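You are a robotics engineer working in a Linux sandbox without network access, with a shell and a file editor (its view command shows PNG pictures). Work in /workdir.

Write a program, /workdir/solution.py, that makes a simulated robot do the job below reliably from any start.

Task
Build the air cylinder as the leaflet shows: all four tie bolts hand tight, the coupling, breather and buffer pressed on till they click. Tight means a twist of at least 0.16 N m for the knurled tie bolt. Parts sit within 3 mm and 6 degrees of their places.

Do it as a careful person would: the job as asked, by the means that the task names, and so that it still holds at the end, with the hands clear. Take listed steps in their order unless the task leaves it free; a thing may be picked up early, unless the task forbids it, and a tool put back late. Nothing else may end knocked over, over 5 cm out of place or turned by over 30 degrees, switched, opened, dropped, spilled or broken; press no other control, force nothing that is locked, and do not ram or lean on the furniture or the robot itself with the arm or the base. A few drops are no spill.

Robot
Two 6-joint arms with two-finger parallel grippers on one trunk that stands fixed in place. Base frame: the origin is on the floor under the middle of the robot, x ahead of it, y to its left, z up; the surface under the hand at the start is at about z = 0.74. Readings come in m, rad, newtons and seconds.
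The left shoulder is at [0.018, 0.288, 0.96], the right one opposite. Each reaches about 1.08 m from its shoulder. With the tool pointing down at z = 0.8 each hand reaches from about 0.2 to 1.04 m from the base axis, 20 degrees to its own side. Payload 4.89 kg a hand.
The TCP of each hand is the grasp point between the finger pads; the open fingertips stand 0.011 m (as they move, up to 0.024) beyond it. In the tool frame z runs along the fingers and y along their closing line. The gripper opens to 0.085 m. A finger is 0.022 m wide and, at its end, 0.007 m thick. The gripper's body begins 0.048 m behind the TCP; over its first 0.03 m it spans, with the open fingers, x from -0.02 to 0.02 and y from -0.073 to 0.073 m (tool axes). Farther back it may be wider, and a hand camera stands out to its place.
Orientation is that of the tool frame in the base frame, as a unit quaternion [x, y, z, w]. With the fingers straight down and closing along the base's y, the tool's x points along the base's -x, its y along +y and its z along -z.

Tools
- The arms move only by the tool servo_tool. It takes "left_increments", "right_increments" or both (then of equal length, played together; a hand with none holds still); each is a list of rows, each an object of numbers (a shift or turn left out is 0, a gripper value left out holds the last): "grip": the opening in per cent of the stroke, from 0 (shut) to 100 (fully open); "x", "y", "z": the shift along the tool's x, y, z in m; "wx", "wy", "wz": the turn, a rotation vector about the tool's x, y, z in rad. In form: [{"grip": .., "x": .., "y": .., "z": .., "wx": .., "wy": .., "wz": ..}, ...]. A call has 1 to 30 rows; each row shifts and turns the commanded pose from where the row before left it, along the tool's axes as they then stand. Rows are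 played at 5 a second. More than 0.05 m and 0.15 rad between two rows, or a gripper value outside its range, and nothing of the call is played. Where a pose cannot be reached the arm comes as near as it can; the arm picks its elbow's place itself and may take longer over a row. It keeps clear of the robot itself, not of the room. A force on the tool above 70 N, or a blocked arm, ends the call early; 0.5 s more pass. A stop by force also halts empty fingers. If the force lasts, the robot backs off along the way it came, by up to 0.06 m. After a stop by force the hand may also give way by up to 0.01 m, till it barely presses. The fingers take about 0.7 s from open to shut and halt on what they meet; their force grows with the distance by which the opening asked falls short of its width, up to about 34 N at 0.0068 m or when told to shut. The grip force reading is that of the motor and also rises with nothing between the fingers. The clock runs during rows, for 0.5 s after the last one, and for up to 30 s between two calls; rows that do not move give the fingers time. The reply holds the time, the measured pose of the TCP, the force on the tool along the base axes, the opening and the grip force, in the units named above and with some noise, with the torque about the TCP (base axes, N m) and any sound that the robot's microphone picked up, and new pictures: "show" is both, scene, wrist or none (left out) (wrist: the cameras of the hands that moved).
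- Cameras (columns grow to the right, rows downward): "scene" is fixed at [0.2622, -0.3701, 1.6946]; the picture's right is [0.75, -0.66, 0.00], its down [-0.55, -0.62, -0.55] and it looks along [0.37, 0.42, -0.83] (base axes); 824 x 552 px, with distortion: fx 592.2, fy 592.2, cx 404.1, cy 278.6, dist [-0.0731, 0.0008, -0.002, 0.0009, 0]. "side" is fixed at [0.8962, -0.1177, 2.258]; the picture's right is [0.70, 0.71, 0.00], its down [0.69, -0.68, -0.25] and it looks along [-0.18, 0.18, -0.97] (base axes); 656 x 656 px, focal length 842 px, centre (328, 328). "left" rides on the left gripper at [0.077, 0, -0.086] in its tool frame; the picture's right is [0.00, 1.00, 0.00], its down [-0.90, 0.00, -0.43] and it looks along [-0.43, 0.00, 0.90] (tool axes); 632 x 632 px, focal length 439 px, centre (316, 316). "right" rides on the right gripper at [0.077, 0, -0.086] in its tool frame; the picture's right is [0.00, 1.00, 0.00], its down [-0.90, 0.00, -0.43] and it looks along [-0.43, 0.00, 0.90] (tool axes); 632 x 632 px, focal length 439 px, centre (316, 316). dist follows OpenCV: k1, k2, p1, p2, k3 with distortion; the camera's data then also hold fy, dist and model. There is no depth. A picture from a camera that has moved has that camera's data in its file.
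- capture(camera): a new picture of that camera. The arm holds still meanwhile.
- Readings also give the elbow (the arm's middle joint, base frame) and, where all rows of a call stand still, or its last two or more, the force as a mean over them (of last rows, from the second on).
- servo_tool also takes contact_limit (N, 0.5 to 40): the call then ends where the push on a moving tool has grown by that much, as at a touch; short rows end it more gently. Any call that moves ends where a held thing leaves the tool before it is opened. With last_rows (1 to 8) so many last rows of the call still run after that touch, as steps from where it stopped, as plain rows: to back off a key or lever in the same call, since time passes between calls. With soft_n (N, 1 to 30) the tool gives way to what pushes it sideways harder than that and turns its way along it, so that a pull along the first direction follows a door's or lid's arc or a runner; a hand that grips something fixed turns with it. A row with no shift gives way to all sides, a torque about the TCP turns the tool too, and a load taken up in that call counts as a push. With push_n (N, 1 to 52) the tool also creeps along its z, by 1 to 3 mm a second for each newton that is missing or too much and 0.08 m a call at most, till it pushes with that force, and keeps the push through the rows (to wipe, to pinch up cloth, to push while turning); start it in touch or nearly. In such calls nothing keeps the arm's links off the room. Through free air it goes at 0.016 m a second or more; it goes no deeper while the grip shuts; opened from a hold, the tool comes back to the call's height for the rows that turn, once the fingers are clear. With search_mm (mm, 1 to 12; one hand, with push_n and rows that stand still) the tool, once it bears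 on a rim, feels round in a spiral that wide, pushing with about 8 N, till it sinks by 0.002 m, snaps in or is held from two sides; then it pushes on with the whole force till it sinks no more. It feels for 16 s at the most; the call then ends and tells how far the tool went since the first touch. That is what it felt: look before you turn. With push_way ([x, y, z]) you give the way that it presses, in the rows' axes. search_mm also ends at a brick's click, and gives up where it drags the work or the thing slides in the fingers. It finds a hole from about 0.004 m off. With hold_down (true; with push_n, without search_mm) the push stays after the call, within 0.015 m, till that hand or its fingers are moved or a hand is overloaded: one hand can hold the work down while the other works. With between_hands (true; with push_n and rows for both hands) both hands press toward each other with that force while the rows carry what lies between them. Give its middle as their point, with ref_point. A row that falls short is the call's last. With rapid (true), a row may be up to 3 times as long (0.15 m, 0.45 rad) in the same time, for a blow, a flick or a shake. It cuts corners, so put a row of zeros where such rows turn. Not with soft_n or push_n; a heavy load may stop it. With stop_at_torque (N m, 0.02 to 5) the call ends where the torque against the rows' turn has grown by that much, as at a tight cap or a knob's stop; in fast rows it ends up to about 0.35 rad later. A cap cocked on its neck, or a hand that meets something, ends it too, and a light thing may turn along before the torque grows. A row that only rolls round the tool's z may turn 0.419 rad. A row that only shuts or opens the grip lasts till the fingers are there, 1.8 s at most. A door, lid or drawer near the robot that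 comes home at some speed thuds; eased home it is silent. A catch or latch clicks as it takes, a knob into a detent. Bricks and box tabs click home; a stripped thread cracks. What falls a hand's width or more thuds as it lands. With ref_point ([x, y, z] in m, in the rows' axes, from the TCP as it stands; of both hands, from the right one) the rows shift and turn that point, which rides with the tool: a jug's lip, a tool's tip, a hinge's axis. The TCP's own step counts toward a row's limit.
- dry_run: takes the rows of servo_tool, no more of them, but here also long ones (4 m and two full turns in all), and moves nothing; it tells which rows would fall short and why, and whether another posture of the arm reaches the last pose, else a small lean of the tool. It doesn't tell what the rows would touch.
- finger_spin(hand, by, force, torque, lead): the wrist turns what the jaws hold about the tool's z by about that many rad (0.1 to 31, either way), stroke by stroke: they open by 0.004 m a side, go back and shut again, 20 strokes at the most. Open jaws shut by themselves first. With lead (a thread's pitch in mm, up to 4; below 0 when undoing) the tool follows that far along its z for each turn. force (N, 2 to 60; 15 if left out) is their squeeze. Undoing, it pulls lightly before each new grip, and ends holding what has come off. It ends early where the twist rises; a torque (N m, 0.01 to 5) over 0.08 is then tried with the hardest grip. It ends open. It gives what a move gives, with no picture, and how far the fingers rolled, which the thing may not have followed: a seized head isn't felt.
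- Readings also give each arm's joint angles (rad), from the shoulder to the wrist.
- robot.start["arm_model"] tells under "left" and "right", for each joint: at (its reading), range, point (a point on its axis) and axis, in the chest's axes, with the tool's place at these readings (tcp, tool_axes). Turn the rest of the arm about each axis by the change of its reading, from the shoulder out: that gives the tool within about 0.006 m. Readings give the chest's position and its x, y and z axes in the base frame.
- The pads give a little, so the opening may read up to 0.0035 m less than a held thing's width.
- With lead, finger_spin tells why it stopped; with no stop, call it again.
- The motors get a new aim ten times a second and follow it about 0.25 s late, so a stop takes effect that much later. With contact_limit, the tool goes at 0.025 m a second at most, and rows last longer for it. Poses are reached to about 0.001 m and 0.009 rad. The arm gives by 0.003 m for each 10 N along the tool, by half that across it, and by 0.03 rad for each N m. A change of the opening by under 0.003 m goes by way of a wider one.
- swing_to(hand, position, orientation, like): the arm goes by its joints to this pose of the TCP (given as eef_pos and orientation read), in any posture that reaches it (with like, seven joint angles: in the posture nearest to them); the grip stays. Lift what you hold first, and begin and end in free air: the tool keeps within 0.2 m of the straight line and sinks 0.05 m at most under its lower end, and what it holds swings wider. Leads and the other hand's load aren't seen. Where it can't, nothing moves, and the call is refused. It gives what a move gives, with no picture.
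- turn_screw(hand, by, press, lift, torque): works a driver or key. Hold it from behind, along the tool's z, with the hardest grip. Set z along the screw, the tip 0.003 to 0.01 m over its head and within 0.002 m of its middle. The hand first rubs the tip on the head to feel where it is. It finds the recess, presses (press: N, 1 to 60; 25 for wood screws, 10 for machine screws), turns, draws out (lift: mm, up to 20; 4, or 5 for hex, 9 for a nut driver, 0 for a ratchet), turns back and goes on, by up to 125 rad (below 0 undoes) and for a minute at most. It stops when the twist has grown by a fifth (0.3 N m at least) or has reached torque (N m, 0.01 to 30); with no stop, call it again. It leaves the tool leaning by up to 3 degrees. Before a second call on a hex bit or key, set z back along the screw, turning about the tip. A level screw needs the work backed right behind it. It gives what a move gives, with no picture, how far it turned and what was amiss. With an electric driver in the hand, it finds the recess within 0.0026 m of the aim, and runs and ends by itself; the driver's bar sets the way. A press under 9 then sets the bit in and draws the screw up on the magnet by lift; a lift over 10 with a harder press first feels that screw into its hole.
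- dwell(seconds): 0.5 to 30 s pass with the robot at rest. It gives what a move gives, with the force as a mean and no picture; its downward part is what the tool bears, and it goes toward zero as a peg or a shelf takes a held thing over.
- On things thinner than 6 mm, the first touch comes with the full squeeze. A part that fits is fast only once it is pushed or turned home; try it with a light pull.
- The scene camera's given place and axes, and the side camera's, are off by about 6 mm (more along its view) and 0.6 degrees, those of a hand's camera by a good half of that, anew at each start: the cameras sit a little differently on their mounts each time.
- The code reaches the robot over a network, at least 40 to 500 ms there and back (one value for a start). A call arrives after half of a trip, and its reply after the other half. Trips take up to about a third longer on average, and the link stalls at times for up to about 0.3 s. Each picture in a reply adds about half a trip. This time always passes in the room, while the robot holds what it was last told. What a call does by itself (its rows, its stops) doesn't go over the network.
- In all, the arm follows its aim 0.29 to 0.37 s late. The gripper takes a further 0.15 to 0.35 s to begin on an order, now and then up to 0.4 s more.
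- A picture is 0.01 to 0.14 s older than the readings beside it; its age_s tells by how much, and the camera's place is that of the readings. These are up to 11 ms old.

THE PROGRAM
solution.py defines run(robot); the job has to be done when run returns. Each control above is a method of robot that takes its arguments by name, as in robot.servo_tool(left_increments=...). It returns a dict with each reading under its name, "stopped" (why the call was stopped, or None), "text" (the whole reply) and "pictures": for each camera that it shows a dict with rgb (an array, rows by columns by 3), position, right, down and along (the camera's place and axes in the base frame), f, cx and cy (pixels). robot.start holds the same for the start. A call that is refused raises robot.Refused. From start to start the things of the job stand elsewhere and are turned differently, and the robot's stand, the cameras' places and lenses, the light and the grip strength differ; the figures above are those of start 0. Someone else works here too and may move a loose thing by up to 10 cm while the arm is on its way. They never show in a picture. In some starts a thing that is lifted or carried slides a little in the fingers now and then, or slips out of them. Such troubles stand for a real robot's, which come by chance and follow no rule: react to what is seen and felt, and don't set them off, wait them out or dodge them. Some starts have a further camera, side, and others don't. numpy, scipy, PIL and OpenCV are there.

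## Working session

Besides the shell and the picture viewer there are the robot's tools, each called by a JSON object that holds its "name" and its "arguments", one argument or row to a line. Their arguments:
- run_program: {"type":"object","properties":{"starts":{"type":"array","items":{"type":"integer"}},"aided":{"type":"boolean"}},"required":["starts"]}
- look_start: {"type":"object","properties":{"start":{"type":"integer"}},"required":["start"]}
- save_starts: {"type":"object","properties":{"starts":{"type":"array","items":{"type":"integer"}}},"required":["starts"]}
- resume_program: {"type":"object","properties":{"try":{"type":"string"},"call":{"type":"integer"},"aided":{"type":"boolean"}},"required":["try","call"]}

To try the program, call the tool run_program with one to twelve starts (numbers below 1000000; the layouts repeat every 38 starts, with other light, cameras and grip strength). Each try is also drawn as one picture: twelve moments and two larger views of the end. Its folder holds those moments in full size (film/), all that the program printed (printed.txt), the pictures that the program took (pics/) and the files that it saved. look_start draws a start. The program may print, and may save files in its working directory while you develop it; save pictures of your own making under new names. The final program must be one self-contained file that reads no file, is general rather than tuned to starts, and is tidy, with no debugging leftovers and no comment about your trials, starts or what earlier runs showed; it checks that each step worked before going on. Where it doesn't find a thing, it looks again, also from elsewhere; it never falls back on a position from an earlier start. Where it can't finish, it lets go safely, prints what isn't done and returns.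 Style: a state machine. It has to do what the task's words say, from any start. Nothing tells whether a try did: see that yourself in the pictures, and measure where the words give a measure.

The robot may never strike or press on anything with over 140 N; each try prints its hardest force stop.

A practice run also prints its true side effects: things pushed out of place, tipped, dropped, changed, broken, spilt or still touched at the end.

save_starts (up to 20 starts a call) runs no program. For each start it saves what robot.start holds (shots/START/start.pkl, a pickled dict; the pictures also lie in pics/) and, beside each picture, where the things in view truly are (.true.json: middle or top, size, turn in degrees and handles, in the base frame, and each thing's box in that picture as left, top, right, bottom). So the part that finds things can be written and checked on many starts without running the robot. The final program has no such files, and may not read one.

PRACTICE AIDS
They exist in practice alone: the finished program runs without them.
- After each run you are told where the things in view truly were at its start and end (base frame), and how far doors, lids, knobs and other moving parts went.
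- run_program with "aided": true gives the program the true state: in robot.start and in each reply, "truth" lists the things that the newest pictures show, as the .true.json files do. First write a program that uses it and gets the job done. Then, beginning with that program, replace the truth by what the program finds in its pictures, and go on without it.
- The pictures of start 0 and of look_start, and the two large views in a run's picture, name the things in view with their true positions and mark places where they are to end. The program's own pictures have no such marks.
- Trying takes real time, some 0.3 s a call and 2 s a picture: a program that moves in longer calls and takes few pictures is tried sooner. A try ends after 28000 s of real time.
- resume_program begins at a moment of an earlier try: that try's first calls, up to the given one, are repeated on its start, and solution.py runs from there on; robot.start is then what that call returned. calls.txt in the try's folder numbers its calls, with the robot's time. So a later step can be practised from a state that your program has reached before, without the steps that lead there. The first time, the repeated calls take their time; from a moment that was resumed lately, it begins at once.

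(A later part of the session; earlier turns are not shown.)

```bash
cd /workdir && cat src/a_geometry.py src/b_models.py src/d_arm.py
```

```text
"""Builds the air cylinder with two arms and their hand cameras.

Lengths are in mm and angles in degrees. A frame is a 4 x 4 matrix. A hand's pose is
(x, y, z, azimuth, tilt, roll): with all angles zero the fingers point down and the camera
is on the robot's side; tilt turns about the closing line and takes the camera under the hand.
"""
import contextlib
import functools
import itertools
from collections import Counter
from dataclasses import dataclass, replace

import cv2
import numpy as np
from numpy.linalg import inv, norm
from scipy.ndimage import maximum_filter1d
from scipy.optimize import least_squares
from scipy.spatial import ConvexHull, cKDTree
from scipy.spatial.transform import Rotation

TABLE = 740.0
UP = np.array([0.0, 0.0, 1.0])
FINGERS_DOWN = np.diag([-1.0, 1.0, -1.0])
STROKE = 85.0


class Trouble(Exception):
    """A step did not work out."""


class Slip(Trouble):
    """A part left the fingers."""


# ---------------------------------------------------------------- frames

def frame(at=(0, 0, 0), turn=(0, 0, 0)):
    """A frame from a place and either a rotation vector or a rotation matrix."""
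    result = np.eye(4)
    result[:3, :3] = turn if np.ndim(turn) == 2 else Rotation.from_rotvec(turn, degrees=True).as_matrix()
    result[:3, 3] = at
    return result


def apply(transform, points):
    return np.asarray(points, float) @ transform[:3, :3].T + transform[:3, 3]


def wrap(angle):
    return (angle + 180.0) % 360.0 - 180.0


def bearing(vector):
    return np.degrees(np.arctan2(vector[..., 1], vector[..., 0]))


def lean(transform):
    """The angle between a frame's z axis and the vertical."""
    return np.degrees(np.arccos(np.clip(transform[2, 2], -1, 1)))


def lying(transform):
    return 35 < lean(transform) < 145


def inverted(transform):
    return lean(transform) >= 145


def aligning(vector, onto):
    """The smallest rotation matrix that turns one direction onto another."""
    return Rotation.align_vectors([onto], [vector])[0].as_matrix()


def tool_frame(poses):
    """The frame of a hand's pose, or the frames of an array of poses."""
    poses = np.asarray(poses, float)
    turns = Rotation.from_euler('ZYX', poses.reshape(-1, 6)[:, 3:] * (1, -1, 1), degrees=True)
    frames = np.zeros((*poses.shape[:-1], 4, 4))
    frames[..., :3, :3] = (turns.as_matrix() @ FINGERS_DOWN).reshape(*poses.shape[:-1], 3, 3)
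    frames[..., :3, 3] = poses[..., :3]
    frames[..., 3, 3] = 1
    return frames


def tool_pose(transform, near_azimuth):
    """The hand's pose for a frame, with the azimuth nearest to the given one."""
    azimuth, pitch, roll = Rotation.from_matrix(transform[:3, :3] @ FINGERS_DOWN).as_euler('ZYX', degrees=True)
    return np.array([*transform[:3, 3], near_azimuth + wrap(azimuth - near_azimuth), -pitch, roll])


def lattice(low, high, spacing):
    """Points that fill a box, less than a spacing apart."""
    lines = [np.linspace(a, b, int((b - a) / spacing) + 2) for a, b in zip(low, high)]
    return np.array(np.meshgrid(*lines)).reshape(len(lines), -1).T


def raised(pose, height):
    return pose + np.array([0, 0, height, 0, 0, 0])


# ---------------------------------------------------------------- shapes and colours

# Ranges of hue, saturation and brightness, with the table top as white.
PAINTS = {
    'any': ((0, 360), (0, 1), (0, 9)),
    'black': ((0, 360), (0, 0.4), (0, 0.28)),
    'slate': ((0, 360), (0, 0.2), (0.2, 0.5)),
    'steel': ((0, 360), (0, 0.12), (0.45, 0.85)),
    'polished': ((0, 360), (0, 0.38), (0.3, 0.8)),
    'bright': ((0, 360), (0, 0.14), (0.55, 9)),
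    'table': ((0, 360), (0, 0.14), (0.76, 9)),
    'coil': ((340, 380), (0.11, 1), (0.2, 9)),
    'red': ((352, 368), (0.5, 1), (0.15, 9)),
    'orange': ((15, 25), (0.75, 1), (0.4, 9)),
    'bronze': ((23, 33), (0.61, 1), (0.25, 9)),
    'wood': ((27, 36), (0.35, 0.57), (0.3, 9)),
    'brass': ((38, 49), (0.55, 1), (0.25, 9)),
    'green': ((118, 142), (0.4, 1), (0.2, 9)),
    'glass': ((185, 212), (0.16, 0.5), (0.3, 9)),
    'blue': ((225, 238), (0.62, 1), (0.2, 9)),
}


class Solid:
    """A convex prism from z0 to z1 whose section is a circle or a rectangle with rounded corners."""

    SIDES = 24

    def __init__(self, paint, z0, z1, half, corner=None, at=(0, 0), taper=0.0, bevel=0.4, bore=0.0, turn=(0, 0, 0)):
        self.paint, self.bore = paint, bore
        half = np.broadcast_to(half, 2)
        corner = half.min() if corner is None else corner
        bevel = min(bevel, (z1 - z0) / 3, corner / 2)
        angles = (np.arange(self.SIDES) + 0.5) * 2 * np.pi / self.SIDES
        ways = np.column_stack([np.cos(angles), np.sin(angles)]) / np.cos(np.pi / self.SIDES)

        def rim(z, inset):
            flat = at + np.sign(ways) * (half - corner) + ways * (corner - inset)
            return apply(frame(turn=turn), np.column_stack([flat, np.full(self.SIDES, z)]))

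        self.corners = np.vstack([rim(z0, bevel), rim(z0 + bevel, 0), rim(z1 - bevel, taper), rim(z1, taper + bevel)])
        self.planes = np.unique(ConvexHull(np.vstack([rim(z0, 0), rim(z1, taper)])).equations.round(5), axis=0)
        self.middle = self.corners.mean(axis=0)
        self.radius = norm(self.corners - self.middle, axis=1).max()

        grid = lattice((*-half, z0), (*half, z1), 5 if self.radius < 70 else 10)
        grid = grid[(np.abs(grid[:, :2]) == half).any(axis=1) | (grid[:, 2] == z1)]
        core = grid[:, :2].clip(corner - half, half - corner)
        bulge = grid[:, :2] - core
        grid[:, :2] = at + core + bulge * corner / np.maximum(norm(bulge, axis=1, keepdims=True), corner)
        self.skin = apply(frame(turn=turn), grid)

    def hit(self, origin, rays):
        """The distance along each unit ray at which it meets the solid; infinite for a miss."""
        distance = np.full(len(rays), np.inf)
        offset = self.middle - origin
        near = offset @ offset - (rays @ offset) ** 2 < self.radius ** 2
        if near.any():
            slope = rays[near] @ self.planes[:, :3].T + 1e-12
            cut = -(self.planes[:, :3] @ origin + self.planes[:, 3]) / slope
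            enter = np.where(slope < 0, cut, -np.inf).max(axis=1)
            leave = np.where(slope > 0, cut, np.inf).min(axis=1)
            hollow = norm((origin + enter[:, None] * rays[near])[:, :2], axis=1) < self.bore
            distance[near] = np.where((enter > 0) & (enter < leave), np.where(hollow, leave, enter), np.inf)
        return distance


def mark(paint, z, half, **options):
    """A hole or a printed patch on a face."""
    return Solid(paint, z, z + 0.05, half, **options)


BOLT_HOLES = ((30, 30), (-30, -30), (30, -30), (-30, 30))
PORT, VENT = (-54, 0), (-31, 0)
LEANING = (0, -60, 0)

# Each shape stands on z = 0 and begins with its most striking solid.
SHAPES = {
    'base': [Solid('slate', 2, 10, (65, 75), 8, at=(-5, 0)),
             Solid('bright', 10, 26, 40, 6),
             Solid('bright', 10, 26, (14, 12), 3, at=(-52, 0)),
             mark('bright', 10.1, (4.6, 20.05), corner=0.1, at=(-58, 40)),
             Solid('bright', 26, 32, 21.7),
             Solid('bright', 32, 36, 4.5)],
    'ring': [Solid('orange', 0, 5, 16), mark('any', 5, 5)],
    'coupling': [Solid('green', 31.5, 36, 6.9), Solid('steel', 18, 31.5, 7.4), Solid('brass', 10, 18, 8.7),
                 Solid('brass', 0, 10, 3.8), mark('any', 36, 3.3)],
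    'barrel': [Solid('glass', 0, 85, 25, bore=22)],
    'piston': [Solid('steel', 9.5, 14, 21.6), Solid('black', 4.5, 9.5, 21.7), Solid('steel', 0, 4.5, 21.6),
               Solid('steel', 14, 116, 5.9, bevel=1)],
    'tube': [Solid('red', 0, 22, 9.3), mark('any', 22, 6.4)],
    'spring': [Solid('coil', 0, 53.5, 14.6, bevel=1)],
    'head': [Solid('blue', 6, 18, 40, 6), Solid('blue', 18, 30, 19), Solid('blue', 0, 6, 21.7),
             mark('any', 30, 9.5), mark('any', 18, 4.5, at=VENT), *(mark('any', 18, 4, at=at) for at in BOLT_HOLES)],
    'vent': [mark('any', 18, 4.5, at=VENT)],
    'bush': [Solid('bronze', 12, 17, 12.5), Solid('bronze', 0, 12, 8.7), mark('any', 17, 6.4)],
    'bolt': [Solid('brass', 114, 128, 10.9, bevel=1.2), Solid('brass', 102, 114, 6.1, bevel=0.7),
             Solid('polished', 0, 102, 2.8)],
    'breather': [Solid('bronze', 16, 23, 7.4), Solid('bronze', 23, 31, 7.4, taper=2.6),
                 Solid('brass', 10, 16, 8.7), Solid('brass', 0, 10, 3.8)],
    'buffer': [Solid('black', 0, 16, 11, bevel=1)],
    'board': [Solid('wood', 0, 16.3, (30, 120), 3)],
    'stand': [Solid('wood', 0, 50, (35, 100), 3)],
    'leaflet': [mark('blue', 0.2, 21.3, corner=3, at=(53, -151.5), turn=LEANING),
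                mark('slate', 0.1, (34.3, 39.5), corner=4, at=(50.5, -151.5), turn=LEANING),
                Solid('any', -4, 0, (152.5, 211), 0.5, at=(152.5, 0), turn=LEANING),
                Solid('any', 0, 3, (95, 211), 0.5, at=(98, 0))],
}


class Thing:
    """A shape at a place."""

    def __init__(self, kind, place, solids=None):
        self.kind, self.frame = kind, place
        self.solids = solids or SHAPES[kind]

    @property
    def foot(self):
        return self.frame[:3, 3]

    @property
    def middle(self):
        return apply(self.frame, self.solids[0].middle)

    @property
    def corners(self):
        return apply(self.frame, np.vstack([solid.corners for solid in self.solids]))

    @property
    def top(self):
        return self.corners[:, 2].max()

    @property
    def bottom(self):
        return self.corners[:, 2].min()

    @property
    def skin(self):
        return apply(self.frame, np.vstack([solid.skin for solid in self.solids]))

    def turn_over(self):
        length = max(solid.corners[:, 2].max() for solid in self.solids)
        self.frame = self.frame @ frame(length * UP, (0, 180, 0))

    def depth(self, points):
        """How deep the deepest of some points lies inside the thing."""
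        local = apply(inv(self.frame), points[norm(points - self.middle, axis=1) < 130])
        return max(-(local @ solid.planes[:, :3].T + solid.planes[:, 3]).max(axis=1).min(initial=0)
                   for solid in self.solids)


def fingertip(gap):
    """How far the fingertips stand beyond the TCP."""
    return float(np.interp(gap, (0, 21, 35, 51, 70, 85), (24, 24.1, 23.2, 20.8, 16, 11)))


def lowest_tip(pose, gap):
    """The height of the fingertips' lowest corner."""
    tilt = np.radians(pose[4])
    return pose[2] - fingertip(gap) * np.cos(tilt) - 11 * abs(np.sin(tilt))


def hand_boxes(gap):
    """The hand as boxes in the tool frame: their low and high corners."""
    side, tip = gap / 2, fingertip(gap)
    finger = [((-11, side, tip - 38), (11, side + 7.5, tip)),
              ((-8, side + 7, tip - 40), (8, side + 13.5, tip - 6)),
              ((-15, side, tip - 50), (15, side + 18, tip - 36)),
              ((-20, side, tip - 66), (20, side + 27, tip - 44)),
              ((-20, 0, -102), (20, max(65, side + 33), tip - 58))]
    mirrored = [((low[0], -high[1], low[2]), (high[0], -low[1], high[2])) for low, high in finger]
    body = [((-57, -40, -125), (40, 40, -80)), ((30, -22, -120), (102, 22, -78)), ((-60, -60, -300), (60, 60, -125))]
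    return np.array(finger + mirrored + body, float)


def hand_thing(tool, gap):
    solids = [Solid('black', low[2], high[2], (high - low)[:2] / 2, 0.1, at=(high + low)[:2] / 2)
              for low, high in hand_boxes(gap)]
    return Thing('hand', tool, solids)


# ---------------------------------------------------------------- the leaflet's steps

@dataclass(frozen=True)
class Step:
    """Fitting one part. Heights on the cylinder count from the table."""

    kind: str
    width: float            # between the fingers
    hold: float             # height of the fingertips over the part's foot
    waist: float            # the same for picking it up when it has fallen over
    seat: float             # height of the part's foot in its place
    gates: tuple            # the heights at which it has to find a hole or a pin, each with whose that is
    at: tuple = (0, 0)
    floor: float = 0.0      # the fingertips stay above this height
    clicks: bool = False


OVER_ROD = (153, 'piston')
BOLTS = tuple(Step('bolt', 22, 115, 106, 25, ((123, 'head'), (26, 'base')), at) for at in BOLT_HOLES)
STEPS = (
    Step('coupling', 14.8, 19, 14.5, 15, ((26, 'base'),), PORT, clicks=True),
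    Step('ring', 32, -0.7, 0.8, 32, ((36, 'base'),), floor=32.5),
    Step('barrel', 50, 58, 35, 26, ((35, 'base'),)),
    Step('piston', 11.8, 90, 45, 37, ((111, 'barrel'),)),
    Step('tube', 18.6, 10, 2, 51, (OVER_ROD,), floor=112.5),
    Step('spring', 30, 41, 20, 51, (OVER_ROD,), floor=112.5),
    Step('head', 38, 19.5, 19.5, 105, (OVER_ROD, (111, 'barrel'))),
    Step('bush', 25, 11, 4, 123, (OVER_ROD,), floor=135.7),
    *BOLTS,
    Step('breather', 14.8, 17, 2.5, 112, ((123, 'head'),), VENT, floor=135.7, clicks=True),
    Step('buffer', 22, 6, 1.5, 144, (OVER_ROD,), clicks=True),
)

# ---------------------------------------------------------------- arms

def box_distance(place, boxes, points):
    """The distance, up to 40 mm, of some boxes from the nearest point, and their height over the table."""
    points = apply(inv(place), points)
    near = ((points > boxes.min(axis=(0, 1)) - 40) & (points < boxes.max(axis=(0, 1)) + 40)).all(axis=1)
    lowest = (boxes * place[2, :3]).min(axis=1).sum(axis=1).min() + place[2, 3]
    gaps = np.maximum(boxes[:, 0] - points[near, None], points[near, None] - boxes[:, 1]).max(axis=2)
    return gaps.min(initial=40), lowest - TABLE


class Arm:
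    """One arm: its readings, its commanded pose and its moves."""

    UPPER, FORE, SIDESTEP, WRIST, HAND = 425.0, 392.0, 134.0, 100.0, 242.0
    JOINT = 70.0
    MM_PER_DEGREE = 5.3
    EASING = (0.5, 0.5, 1, 1, 2, 4, 10)

    def __init__(self, robot, side):
        self.robot, self.side = robot, side
        self.sign = 1 if side == 'left' else -1
        start = robot.start
        joint = np.array(start['arm_model'][side]['point'][0]) @ np.array(start['chest axes'])
        self.shoulder = 1000 * (joint + start['chest position'])
        self.side_room = abs(self.shoulder[1]) + 50
        self.rest = np.array([410.0, self.sign * 330, 1090, 0, 0, 0])
        self.aim = np.zeros(6)
        self.clicked = self.wary = False
        self.read(start)
        self.aim = self.pose.copy()
        self.nominal_mount = inv(self.frame) @ camera_frame(start['pictures'][side])
        self.mount = self.nominal_mount.copy()
        self.held, self.held_width = None, 0.0
        self.in_hand = np.eye(4)

    def read(self, reply):
        turn = Rotation.from_quat(reply[f'{self.side}_orientation']).as_matrix()
        self.frame = frame(1000 * np.array(reply[f'{self.side}_eef_pos']), turn)
        self.pose = tool_pose(self.frame, self.aim[3])
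        self.gap = 1000 * reply[f'{self.side}_finger_gap']
        self.force = np.array(reply.get(f'{self.side}_mean force', reply[f'{self.side}_wrist_force']))
        self.twist = reply[f'{self.side}_wrist_torque'][2]
        self.clicked |= any(sound in str(reply.get('heard')) for sound in ('snap', 'click'))

    def posture(self, poses):
        """For each pose, the wrist's three joints from the hand back, the shoulder's pan and the hand's roll."""
        frames = tool_frame(poses)
        along, ahead = frames[..., :3, 2], -frames[..., :3, 0]
        wrist = frames[..., :3, 3] - self.HAND * along
        radius = np.maximum(norm((wrist - self.shoulder)[..., :2], axis=-1), self.SIDESTEP)
        pan = np.radians(bearing(wrist - self.shoulder)) + self.sign * np.arcsin(self.SIDESTEP / radius)
        across = np.stack([-np.sin(pan), np.cos(pan), 0 * pan], axis=-1)
        link = np.cross(along, across)
        link /= norm(link, axis=-1, keepdims=True)
        roll = np.arctan2((np.cross(ahead, link) * along).sum(axis=-1), (ahead * link).sum(axis=-1))
        bend = wrist - self.WRIST * link
        return (wrist, bend, bend + self.sign * self.SIDESTEP * across), np.degrees(pan), np.degrees(roll)

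    def links(self, poses):
        """For each pose, points along the arm from the gripper's body to the elbow."""
        joints = self.posture(poses)[0]
        span = norm(joints[2] - self.shoulder, axis=-1, keepdims=True)
        out = (joints[2] - self.shoulder) / span
        over = UP - out * out[..., 2:]
        along = np.minimum((span ** 2 + self.UPPER ** 2 - self.FORE ** 2) / (2 * span), self.UPPER)
        over *= np.sqrt(self.UPPER ** 2 - along ** 2) / norm(over, axis=-1, keepdims=True)
        chain = (poses[..., :3] + joints[0]) / 2, *joints, self.shoulder + along * out + over
        return np.concatenate([np.linspace(a, b, 8, axis=-2) for a, b in zip(chain, chain[1:])], axis=-2)

    def elbow_room(self, poses, other):
        """For each pose, how far this arm's links stay from those of the other arm."""
        return cKDTree(other.links(other.pose)).query(self.links(poses))[0].min(axis=-1) - 2 * self.JOINT

    def stretched(self, poses, spare):
        return norm(self.posture(poses)[0][2] - self.shoulder, axis=-1) >= self.UPPER + self.FORE - 2 - spare

    def reaches(self, poses, spare=3.0):
        """Tells for each pose whether the arm gets there, clear of the other's rest and of what is beside the table."""
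        joints, pan, roll = self.posture(poses)
        wrist, _, forearm_end = joints
        return (~self.stretched(poses, spare)
                & (norm((wrist - self.shoulder)[..., :2], axis=-1) > 330) & (np.abs(poses[..., 4]) < 70)
                & (np.abs(roll) < 170 - spare) & (np.abs(poses[..., 3] - pan - roll) < 90)
                & (norm(np.array(joints)[..., :2] - self.rest[:2] * (1, -1), axis=-1).min(axis=0) > 190 + 5 * spare)
                & (self.sign * forearm_end[..., 1] < self.side_room - spare))

    def clearance(self, pose, gap, obstacles, loaded=False):
        """How far the hand, the wrist and, if loaded, the held thing stay from some points and from the table."""
        tool = tool_frame(pose)
        rooms = [box_distance(tool, hand_boxes(gap), obstacles)]
        if loaded:
            corners = Thing(self.held.kind, np.eye(4)).corners
            rooms.append(box_distance(tool @ self.in_hand, np.array([[corners.min(0), corners.max(0)]]), obstacles))
        for joint in self.posture(pose)[0]:
            high = obstacles[obstacles[:, 2] > joint[2] - 100]
            rooms.append((norm(high - joint, axis=1).min(initial=200) - self.JOINT, joint[2] - self.JOINT - TABLE))
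        return np.min(rooms, axis=0)

    def body(self, poses):
        """For each pose, points all over the hand, the wrist and the held thing."""
        points = [lattice(low, high, 20) for low, high in hand_boxes(self.gap)]
        if self.held:
            points.append(Thing(self.held.kind, self.in_hand).skin)
        frames = tool_frame(poses)
        hand = np.vstack(points) @ frames[:, :3, :3].transpose(0, 2, 1) + frames[:, None, :3, 3]
        ball = lattice((-1, -1, -1), (1, 1, -0.1), 0.6)
        ball *= self.JOINT / norm(ball, axis=1, keepdims=True)
        return np.hstack([hand, *(joint[:, None] + ball for joint in self.posture(poses)[0])])

    def servo(self, rows, **options):
        reply = self.robot.servo_tool(**{f'{self.side}_increments': rows}, **options)
        self.read(reply)
        return reply

    @classmethod
    def lengths(cls, poses):
        """The length of each leg of a path, with turning counted as a way."""
        legs = np.diff(poses, axis=0)
        return np.maximum(norm(legs[:, :3], axis=1), cls.MM_PER_DEGREE * norm(legs[:, 3:], axis=1)) + 1e-6

    @classmethod
    def between(cls, waypoints, step, ease=False):
        """Poses along a path, at most a step apart and closer together at the end if eased."""
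        marks = np.r_[0, cls.lengths(waypoints).cumsum()]
        ending = marks[-1] - np.cumsum([0] + [short for short in cls.EASING if ease and short < step])
        stations = [np.linspace(a, b, int(np.ceil((b - a) / step - 0.01)), endpoint=False)
                    for a, b in zip(marks, marks[1:])]
        stations = np.unique(np.concatenate([[0], *stations, ending.clip(0)]))
        return np.column_stack([np.interp(stations, marks, values) for values in np.transpose(waypoints)])

    def play(self, poses, **options):
        """Goes through poses that begin with the commanded one. False if the move ended early."""
        frames = tool_frame(poses)
        moves = inv(frames[:-1]) @ frames[1:]
        values = np.hstack([moves[:, :3, 3] / 1000, Rotation.from_matrix(moves[:, :3, :3]).as_rotvec()])
        rows = [dict(zip(('x', 'y', 'z', 'wx', 'wy', 'wz'), row)) for row in values.round(7).tolist()]
        for chunk in np.array_split(np.arange(len(rows)), -(-len(rows) // 30)):
            reply = self.servo([rows[i] for i in chunk], **options)
            self.aim = poses[chunk[-1] + 1].copy()
            if reply['stopped'] or 'out of reach' in reply['text'] or norm((self.pose - self.aim)[:3]) > 15:
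                passed = np.arange(chunk[0], chunk[-1] + 2)
                miss = norm((frames[passed] - self.frame) * (100, 100, 100, 1), axis=(1, 2))
                self.pose = tool_pose(self.frame, poses[passed[miss.argmin()], 3])
                self.aim = self.pose.copy()
                return False
            self.pose = tool_pose(self.frame, self.aim[3])
        return True

    def move(self, *waypoints, step=40.0, ease=True, **options):
        """Goes along straight lines. The commanded pose is kept in step with the measured one."""
        poses = self.between([self.aim, *map(np.array, waypoints)], step, ease)
        arrived = self.play(poses, **options)
        if ease and len(poses) > 10 and norm(self.force) < 3.5:
            self.aim += 0.5 * (self.pose - self.aim)
        return arrived

    def settle(self, pose):
        """Goes to a nearby pose and trims what error is left."""
        self.move(pose, step=10)
        for _ in range(3):
            if norm((self.pose - pose)[:2]) < 0.35:
                break
            self.aim += 0.7 * (self.pose - self.aim)
            self.move(pose, step=1, ease=False)
        self.check_hold()

    def grip(self, gap):
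        self.servo([{'grip': float(np.clip(100 * gap / STROKE, 0, 100))}, {}, {}])

    def clear_view(self):
        """Opens the fingers wide, unless the hand leans so far that they could meet its own wrist."""
        gap = STROKE if abs(self.aim[4]) < 52 else 40
        if self.gap < gap - 5:
            self.grip(gap)

    def take(self, part, height):
        """Notes a part as held at a height over its foot: the pads centre it and square it to the closing line."""
        local, flat = inv(self.frame) @ part.frame, np.array([1, 0, 1])
        axis = local[:3, 2]
        turn = aligning(axis, axis * (flat if abs(axis[1]) < 0.7 else 1 - flat)) @ local[:3, :3]
        self.held, self.in_hand = part, frame(apply(local, (0, 0, height)) * flat, turn) @ frame((0, 0, -height))
        self.held_width, self.clicked = self.gap, False

    def check_hold(self):
        """Keeps a held thing's place up to date, and raises if the fingers have shut, or closed on a thinner one."""
        part = self.held
        if part:
            part.frame = self.frame @ self.in_hand
            if self.gap < max(3, self.held_width - 4.5):
                self.held = None
                raise Slip(f'the {part.kind} slipped out of the fingers')

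    def pose_for(self, place, like):
        """The pose, like a given one, that holds the part at a place. Only the head's turn about its axis matters."""
        turn = (tool_frame(like) @ self.in_hand)[:3, :3]
        turn = place[:3, :3] if self.held.kind == 'head' else aligning(turn[:, 2], place[:3, 2]) @ turn
        return tool_pose(frame(place[:3, 3], turn) @ inv(self.in_hand), like[3])

    def lower(self, pose, force=5):
        """Goes down to a pose until something resists. Tells by how much the hand stayed above it."""
        self.move(pose, step=3.5, ease=False, contact_limit=force)
        self.check_hold()
        return self.pose[2] - pose[2]

    def rise(self, height, step=8.0):
        self.move(raised(self.aim, max(height, 0)), step=step, ease=False)
        self.check_hold()

    def push_to_click(self):
        """Presses straight down, harder each time, till a click has been heard."""
        for force in (8, 13, 18, 24):
            if not self.clicked:
                self.servo([{}] * 8, push_n=force, push_way=(-self.frame[2, :3]).tolist())
                self.aim = self.pose.copy()
```

```bash
cd /workdir && cat src/c_vision.py
```

```text
# ---------------------------------------------------------------- seeing

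HINT, SEEN, SURE = 0.08, 0.25, 0.4              # scores of a fit: worth a closer look, seen, and beyond doubt
FAINTNESS = {'spring': 1.5, 'piston': 1.2}      # evens out the scores of things with weak outlines


def camera_frame(picture):
    axes = Rotation.from_matrix(np.array([picture['right'], picture['down'], picture['along']]).T)
    return frame(1000 * np.array(picture['position']), axes.as_matrix())


def balanced(rgb):
    """The picture divided by the colour and the smooth shading of the table top in it."""
    image = cv2.GaussianBlur(rgb.astype(np.float32), (0, 0), 0.6) + 1
    small = cv2.resize(image, (79, 79), interpolation=cv2.INTER_AREA)
    light = small.mean(axis=2)
    bright = light > 0.68 * np.percentile(light[:60], 95)
    tint = small / light[..., None]
    white = np.median(tint[bright], axis=0)
    table = (bright & (np.abs(tint - white).max(axis=2) < 0.06)).astype(np.float32) + 1e-3
    for _ in range(3):
        shading = cv2.GaussianBlur(light * table, (0, 0), 9) / cv2.GaussianBlur(table, (0, 0), 9)
        shading = np.maximum(shading, 0.75 * np.median(light[bright]))
        table = np.where(light > 0.95 * shading, table, np.float32(1e-3))
    return image / (cv2.resize(shading, image.shape[1::-1])[..., None] * white)


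def likeness(colours, paint):
    """How well each colour of an image fits a paint, from 0 to 1."""
    hue, saturation, value = np.moveaxis(cv2.cvtColor(colours, cv2.COLOR_RGB2HSV), 2, 0)
    hues, saturations, values = PAINTS[paint]
    misses = ((np.abs(wrap(hue - sum(hues) / 2)) - (hues[1] - hues[0]) / 2) / 5,
              np.maximum(saturations[0] - saturation, saturation - saturations[1]) / 0.07,
              np.maximum(values[0] - value, value - values[1]) / 0.06)
    return np.exp(-sum(np.maximum(miss, 0) ** 2 for miss in misses))


@dataclass
class Edges:
    """Points of a thing's outline, each with the edges that the picture has across it."""

    points: np.ndarray
    pixels: np.ndarray
    normals: np.ndarray
    pulls: np.ndarray       # pixels along the normal for each mm that the point moves
    weights: np.ndarray
    offsets: np.ndarray     # pixels along the normal to each edge
    strengths: np.ndarray

    @staticmethod
    def join(parts):
        return Edges(*map(np.concatenate, zip(*(vars(part).values() for part in parts))))

    def closeness(self, shifts, tolerance):
        return self.strengths / (1 + ((self.offsets - shifts[..., None]) / np.float32(tolerance)) ** 2) ** 2

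    def matches(self, shifts, tolerance):
        """For each shifted point, the offset of its best edge and how good that is."""
        closeness = self.closeness(shifts, tolerance)
        return self.offsets[np.arange(len(closeness)), closeness.argmax(axis=1)], closeness.max(axis=1) * self.weights


class View:
    """A picture of a hand's camera, with the hands as they stood."""

    def __init__(self, picture, arm, arms):
        self.arm = arm
        self.tool = frame(arm.frame[:3, 3], (camera_frame(picture) @ inv(arm.nominal_mount))[:3, :3])
        self.focal, self.centre = picture['f'], np.array([picture['cx'], picture['cy']]) - 0.5
        self.image = balanced(picture['rgb'])
        self.size = np.array(self.image.shape[1::-1])
        self.layers = {}
        self.hands = [hand_thing(each.frame, each.gap) for each in arms]

    @property
    def frame(self):
        return self.tool @ self.arm.mount

    def project(self, points):
        local = apply(inv(self.frame), points)
        return self.focal * local[..., :2] / np.maximum(local[..., 2:], 1) + self.centre

    def inside(self, pixels, margin=4):
        return ((pixels > margin) & (pixels < self.size - 1 - margin)).all(axis=-1)

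    def scale(self, point):
        """Pixels per mm at a point."""
        return self.focal / max(apply(inv(self.frame), point)[2], 50)

    def cast(self, pixels, things, above=-np.inf):
        """For each pixel the number of the solid seen above a height, counting through things and hands; else -1."""
        camera = self.frame
        rays = np.column_stack([(pixels - self.centre) / self.focal, np.ones(len(pixels))]) @ camera[:3, :3].T
        rays /= norm(rays, axis=1, keepdims=True)
        distances = [(camera[2, 3] - above) / np.maximum(-rays[:, 2], 1e-3)]
        for thing in (*things, *self.hands):
            origin, local = apply(inv(thing.frame), camera[:3, 3]), rays @ thing.frame[:3, :3]
            distances += [solid.hit(origin, local) for solid in thing.solids]
        return np.argmin(distances, axis=0) - 1

    def uncovered(self, things, height):
        """A mask of the pixels where neither the hands nor these things hide a level plane."""
        grid = np.moveaxis(np.mgrid[1.5:self.size[1]:4, 1.5:self.size[0]:4][::-1], 0, 2)
        free = (self.cast(grid.reshape(-1, 2), things, height) < 0).reshape(grid.shape[:2]).astype(np.float32)
        return cv2.resize(cv2.erode(free, np.ones((3, 3))), tuple(self.size))

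    def layer(self, thing):
        """The image in which a thing stands out: for the spring, fine stripes are filled in with red."""
        if thing.solids[0].paint != 'coil':
            return self.image
        width = 2 * int(np.clip(2.2 * self.scale(thing.middle), 2, 14)) + 1
        if width not in self.layers:
            disc, grey = cv2.getStructuringElement(cv2.MORPH_ELLIPSE, (width, width)), self.image[..., 1].copy()
            light, dark = (cv2.morphologyEx(grey, way, disc) for way in (cv2.MORPH_CLOSE, cv2.MORPH_OPEN))
            dimmed = light * (0.8 - 0.2 * np.tanh((0.89 - dark / light) / 0.05))
            self.layers[width] = cv2.GaussianBlur(cv2.merge([light, dimmed, dimmed]), (0, 0), 0.8)
        return self.layers[width]

    def outline(self, thing):
        """Points round each solid as seen from here, their outward normals, and the solids' numbers."""
        points, normals, owners = [], [], []
        for number, solid in enumerate(thing.solids):
            corners = apply(thing.frame, solid.corners)
            flat = self.project(corners)
            first = cv2.convexHull(flat.astype(np.float32), returnPoints=False)[:, 0]
            second = np.roll(first, -1)
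            sides = flat[second] - flat[first]
            lengths = norm(sides, axis=1) + 1e-9
            ends = np.cumsum(lengths)
            along = np.arange(0, ends[-1], max(2.5, ends[-1] / 90))
            side = np.searchsorted(ends, along)
            share = ((ends[side] - along) / lengths[side])[:, None]
            points.append(share * corners[first[side]] + (1 - share) * corners[second[side]])
            normals.append(sides[side, ::-1] * (1, -1) / lengths[side, None])
            owners.append(np.full(len(side), number))
        return map(np.concatenate, (points, normals, owners))

    def trace(self, thing, others, reach):
        """The visible outline of a thing with the edges within some pixels of it, or None."""
        points, normals, owners = self.outline(thing)
        pixels = self.project(points)
        if not self.inside(pixels).any():
            return None
        paints = np.array([s.paint for each in (thing, *others, *self.hands) for s in each.solids] + ['none'])
        either_side = np.vstack([pixels - 0.8 * normals, pixels + 2 * normals])
        inner, outer = np.split(self.cast(either_side, [thing, *others]), 2)
        seen = self.inside(pixels) & (inner == owners) & (outer != owners)
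        if seen.sum() < 6:
            return None
        points, pixels, normals = points[seen], pixels[seen], normals[seen]
        inner, outer = paints[inner[seen]], paints[outer[seen]]
        offsets, strengths = find_edges(self.layer(thing), pixels, normals, inner, inner != outer, reach)
        local = apply(inv(self.frame), points)
        pulls = np.column_stack([normals * self.focal, -(normals * (pixels - self.centre)).sum(axis=1)]) / local[:, 2:]
        weights = np.where((inner == outer) | (inner == 'any'), 0.5, 1.0)
        return Edges(points, pixels, normals, pulls @ self.frame[:3, :3].T, weights, offsets, strengths)

    def filling(self, thing, others, ignored='any'):
        """How well the pixels that should show a thing have its colours, one paint aside."""
        flat = self.project(thing.corners)
        lines = np.linspace(*np.clip([flat.min(axis=0), flat.max(axis=0)], 0, self.size - 1), 22)
        pixels = np.dstack(np.meshgrid(*lines.T)).reshape(-1, 2).round().astype(int)
        shown = self.cast(pixels, [thing, *others])
        colours = self.layer(thing)[pixels[:, 1], pixels[:, 0]][None]
        return np.concatenate([likeness(colours, solid.paint)[0, shown == number]
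                               for number, solid in enumerate(thing.solids) if solid.paint not in ('any', ignored)])


def find_edges(image, pixels, normals, paints, bordered, reach):
    """The four best edges along each normal. An edge is good if it is sharp and a paint ends at it."""
    steps = np.arange(-np.ceil(reach) - 2, np.ceil(reach) + 2.1, 0.5)
    lines = pixels[:, None] + steps[:, None] * normals[:, None]
    beside = (normals[:, ::-1] * (1, -1))[:, None]
    colours = sum(cv2.remap(image, (lines + k * beside).astype(np.float32), None, cv2.INTER_CUBIC,
                            borderMode=cv2.BORDER_REPLICATE) for k in (-1, 0, 1)).clip(0) / 3
    tones = np.sqrt(colours + 0.3)
    slope = norm(tones[:, 2:] - tones[:, :-2], axis=2)
    before, here, after = slope[:, 2:-4], slope[:, 3:-3], slope[:, 4:-2]
    like = np.ones(colours.shape[:2], np.float32)
    for paint in set(paints) - {'any'}:
        like[paints == paint] = likeness(colours[paints == paint], paint)
    ending = 1 - 0.55 * like[:, 8:] * (bordered & (paints != 'any'))[:, None]
    strength = ((here >= before) & (here > after)) * here ** 2 / (here ** 2 + 0.025 ** 2)
    strength = strength * (0.25 + 0.75 * like[:, :-8]) * ending
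    offset = steps[4:-4] + (0.25 * (before - after) / np.minimum(before - 2 * here + after, -1e-6)).clip(-1, 1)
    best = np.argsort(-strength, axis=1)[:, :4]
    return (np.take_along_axis(values, best, axis=1).astype(np.float32) for values in (offset, strength))


def trace_all(thing, views, others, reach_mm):
    traces = [view.trace(thing, others, min(3 + reach_mm * view.scale(thing.middle), 45)) for view in views]
    traces = [trace for trace in traces if trace]
    return Edges.join(traces) if traces else None


def filling(thing, views, others, ignored='any'):
    return np.concatenate([view.filling(thing, others, ignored) for view in views] + [[0.4]]).mean()


def best_step(edges, effect, taken, widths):
    """The step that puts an outline on its edges: a narrowing random search, then least squares.

    Steps count in standard deviations; effect holds the pixels that each one moves each point.
    """
    random = np.random.default_rng(0)
    trials = np.zeros((1, effect.shape[1]))
    typical = np.sqrt((effect ** 2).sum(axis=1).mean())
    for width in widths:
        scatter = width * random.normal(size=(400, effect.shape[1]))
        trials = np.vstack([trials, trials[random.integers(len(trials), size=400)] + scatter])
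        closeness = edges.closeness((trials @ effect.T).astype(np.float32), max(1.5, 0.5 * width * typical))
        merit = closeness.max(axis=2) @ edges.weights - 0.5 * ((trials + taken) ** 2).sum(axis=1)
        trials = trials[np.argsort(-merit)[:12]]
    step = trials[0]
    for _ in range(6):
        offsets, weights = edges.matches(effect @ step, 1.5)
        step = np.linalg.solve(effect.T * weights @ effect + np.eye(len(step)), effect.T @ (weights * offsets) - taken)
    return step


def fit(thing, views, others, spread, axes=None):
    """Moves a thing to where the views show it and tells how well they do, from 0 to 1.

    The spread is the doubt about its shift along and its turn about the axes of a frame.
    """
    spread = np.array(spread, float)
    axes = frame(thing.foot) if axes is None else axes
    others = [other for other in others if other is not thing]
    taken = np.zeros(6)
    corners = apply(inv(axes), thing.corners)
    doubt = np.hypot(spread[:3].max(), norm(np.cross(np.radians(spread[3:]), corners), axis=1).max())
    for reach, widths in ((2.2 * doubt, (1, 0.45, 0.2, 0.08)), (0.3 * doubt, (0.1,)), (0, ())):
        edges = trace_all(thing, views, others, reach)
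        if edges is None:
            return 0.0
        pulls = edges.pulls @ axes[:3, :3]
        effect = np.hstack([pulls, np.radians(np.cross(apply(inv(axes), edges.points), pulls))]) * spread
        step = best_step(edges, effect, taken, widths)
        taken += step
        moved = axes @ frame(*np.split(step * spread, 2))
        thing.frame = moved @ inv(axes) @ thing.frame
        axes = frame(moved[:3, 3], axes[:3, :3])
    support = edges.matches(effect @ step, 2.0)[1].sum() / (edges.weights.sum() + 4)
    return float(FAINTNESS.get(thing.kind, 1) * support * np.sqrt(filling(thing, views, others, 'polished')))


def fit_either(thing, views, others, narrow, wide, axes):
    """Fits a thing within a narrow spread, unless it fits clearly better within a wide one."""
    others = [other for other in others if other is not thing]
    rival = Thing(thing.kind, thing.frame)
    if fit(rival, views, others, wide, axes) > max(SEEN, fit(thing, views, others, narrow, axes)) + 0.07:
        thing.frame = rival.frame


def turn_to_vent(head, views):
    """Gives the head that quarter turn with which its vent is seen best."""
    def support(place):
        edges = trace_all(Thing('vent', place), views, [], 0)
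        return edges.matches(np.zeros(len(edges.points)), 2.5)[1].mean() if edges else 0

    head.frame = max((head.frame @ frame(turn=(0, 0, turn)) for turn in (0, 90, 180, 270)), key=support)


def turn_to_socket(buffer, views, others):
    """Turns the buffer over if the views show its dark socket in its top, or none in its foot."""
    circle = Rotation.from_rotvec(np.outer(range(0, 360, 15), UP), degrees=True).apply((1, 0, 0))
    votes = 0
    for view, (height, outward) in itertools.product(views, ((0, -1), (16, 1))):
        eye = apply(inv(buffer.frame), view.frame[:3, 3]) - height * UP
        facing = outward * eye[2] / norm(eye)
        pixels = view.project(apply(buffer.frame, [3 * circle, 8.5 * circle] + height * UP)).astype(np.float32)
        if facing > 0.25 and view.inside(pixels).all() and (view.cast(pixels[0], [buffer, *others]) == 0).all():
            middle, rim = np.median(cv2.remap(view.image, pixels, None, cv2.INTER_LINEAR), axis=(1, 2))
            votes += outward * facing ** 2 * np.clip(0.75 - middle / rim, -0.25, 0.25)
    if votes > 0:
        buffer.turn_over()


class TopView:
    """The bench from above, as a grid that the views are drawn onto."""

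    ORIGIN, CELL, CELLS = np.array([500.0, -900.0]), 2.0, (420, 900)

    @classmethod
    def average(cls, views, images, things, height):
        """The mean of the images on a level plane where no thing hides it, and how many of them show each cell."""
        plane = np.array([[cls.CELL, 0, cls.ORIGIN[0]], [0, cls.CELL, cls.ORIGIN[1]], [0, 0, height], [0, 0, 1]])
        total = np.zeros((*cls.CELLS[::-1], 2), np.float32)
        rows, columns = np.ogrid[:cls.CELLS[1], :cls.CELLS[0]]
        for view, image in zip(views, images):
            mask = view.uncovered(things, height)
            lens = np.array([[view.focal, 0, view.centre[0]], [0, view.focal, view.centre[1]], [0, 0, 1]])
            warp = lens @ (inv(view.frame) @ plane)[:3]
            depth = warp[2, 0] * columns + warp[2, 1] * rows + warp[2, 2]
            drawn = cv2.warpPerspective(np.dstack([image * mask, mask]), warp, cls.CELLS,
                                        flags=cv2.INTER_LINEAR | cv2.WARP_INVERSE_MAP)
            total += drawn * ((depth > 40) & (depth < 650))[..., None]
        return total[..., 0] / (total[..., 1] + 0.3), total[..., 1]

    @classmethod
    def shape(cls, solid, place):
        """A solid's outline from above, in cells from its middle."""
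        flat = ((solid.corners - solid.middle) @ place[:3, :3].T)[:, :2] / cls.CELL
        return cv2.convexHull(flat.round().astype(np.int32))

    @classmethod
    def footprint(cls, solid, place, fringe):
        """A filter that answers to a patch of a solid's shape with nothing like it beyond a fringe."""
        shape = cls.shape(solid, place)
        half = int(np.abs(shape).max()) + 10
        beside = np.ones((2 * half + 1, 2 * half + 1), np.uint8)
        cv2.fillConvexPoly(beside, shape + half, 0)
        away = cls.CELL * cv2.distanceTransform(beside, cv2.DIST_L2, 5)
        patch, border = away <= fringe / 2, (away > fringe) & (away <= fringe + 10)
        return patch / patch.sum() - 0.7 * border / border.sum()


def colour_map(kind, views, others, height):
    """A top view of where a thing's main colour shows at a height."""
    layers = [view.layer(Thing(kind, frame(apply(view.frame, (0, 0, view.frame[2, 3] - height))))) for view in views]
    return TopView.average(views, [likeness(layer, SHAPES[kind][0].paint) for layer in layers], others, height)[0]


def contrast_map(views, others, height):
    """A top view of sharp contrast away from known outlines: it tells bare steel from the shadows on the table."""
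    steps = [cv2.morphologyEx(view.image.max(axis=2), cv2.MORPH_GRADIENT, np.ones((7, 7))) for view in views]
    top = TopView.average(views, [(step / 0.15 - 1).clip(0, 1) for step in steps], others, height)[0]
    rims = [((other.corners[:, :2] - TopView.ORIGIN) / TopView.CELL).astype(np.int32) for other in others]
    return cv2.polylines(top, [cv2.convexHull(rim) for rim in rims], True, 0, 12)


def guesses(kind, rests, views, others, area, count):
    """The spots at which a thing's most striking solid shows: how strongly, and the rests there, best first."""
    rod = kind == 'piston' and lying(rests[0])
    solid = SHAPES[kind][-1 if rod else 0]
    height = apply(rests[0], solid.middle)[2]
    if rod:
        top, fringe = contrast_map(views, others, height), 5
    elif kind == 'piston':
        top, fringe = (contrast_map(views, others, height) + colour_map(kind, views, others, height)) / 2, 13
    else:
        top, fringe = colour_map(kind, views, others, height), 0
    low, high = (np.clip((corner - TopView.ORIGIN) / TopView.CELL, 0, TopView.CELLS).astype(int) for corner in area)
    top = np.pad(top, 80)[low[1]:high[1] + 160, low[0]:high[0] + 160]
    answers = np.array([cv2.filter2D(top, -1, TopView.footprint(solid, rest, fringe)) for rest in rests])
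    answers = answers[:, 80:-80, 80:-80]
    best = answers.max(axis=0)
    found, least = [], max(0.06, 0.35 * best.max())
    for _ in range(count):
        _, value, _, cell = cv2.minMaxLoc(best)
        if value < least:
            break
        ranked = [rests[index] for index in np.argsort(-answers[:, cell[1], cell[0]])]
        shape = TopView.shape(solid, ranked[0]) + np.int32(cell)
        cv2.polylines(cv2.fillConvexPoly(best, shape, 0), [shape], True, 0, 10)
        spot = TopView.ORIGIN + TopView.CELL * (low + cell)
        found.append((value, [frame((*spot - apply(rest, solid.middle)[:2], 0)) @ rest for rest in ranked]))
    return found


def calibrate(base, views, others):
    """Finds how the hand cameras sit on their mounts, together with the base's place, from views of it."""
    arms = list(dict.fromkeys(view.arm for view in views))
    start = base.frame

    def sightings(view, thing):
        edges = view.trace(thing, others, 3)
        if edges is None:
            return []
        offsets, weights = edges.matches(np.zeros(len(edges.points)), 2.0)
        targets = edges.pixels + edges.normals * offsets[:, None]
        return [(view, apply(inv(thing.frame), edges.points), targets, edges.normals * np.sqrt(weights)[:, None])]

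    def misses(values):
        base.frame = start @ frame((*values[:2], 0), (0, 0, values[2]))
        for arm, error in zip(arms, values[3:].reshape(-1, 2, 3)):
            arm.mount = arm.nominal_mount @ frame(*error)
        return np.concatenate([((view.project(apply(base.frame, points)) - targets) * normals).sum(axis=1)
                               for view, points, targets, normals in seen] + [0.1 * values[3:]])

    seen = []
    for view in views:
        single = Thing('base', start)
        if fit(single, [view], others, (5, 5, 5, 0.4, 0.4, 1.5)) > 0.3:
            seen += sightings(view, single)
    values = np.zeros(3 + 6 * len(arms))
    for _ in range(3):
        values = least_squares(misses, values, loss='soft_l1', f_scale=0.3).x
        misses(values)
        seen = [sighting for view in views for sighting in sightings(view, base)]
    return min(fit(base, [view for view in views if view.arm is arm], others, np.zeros(6)) for arm in arms)
```

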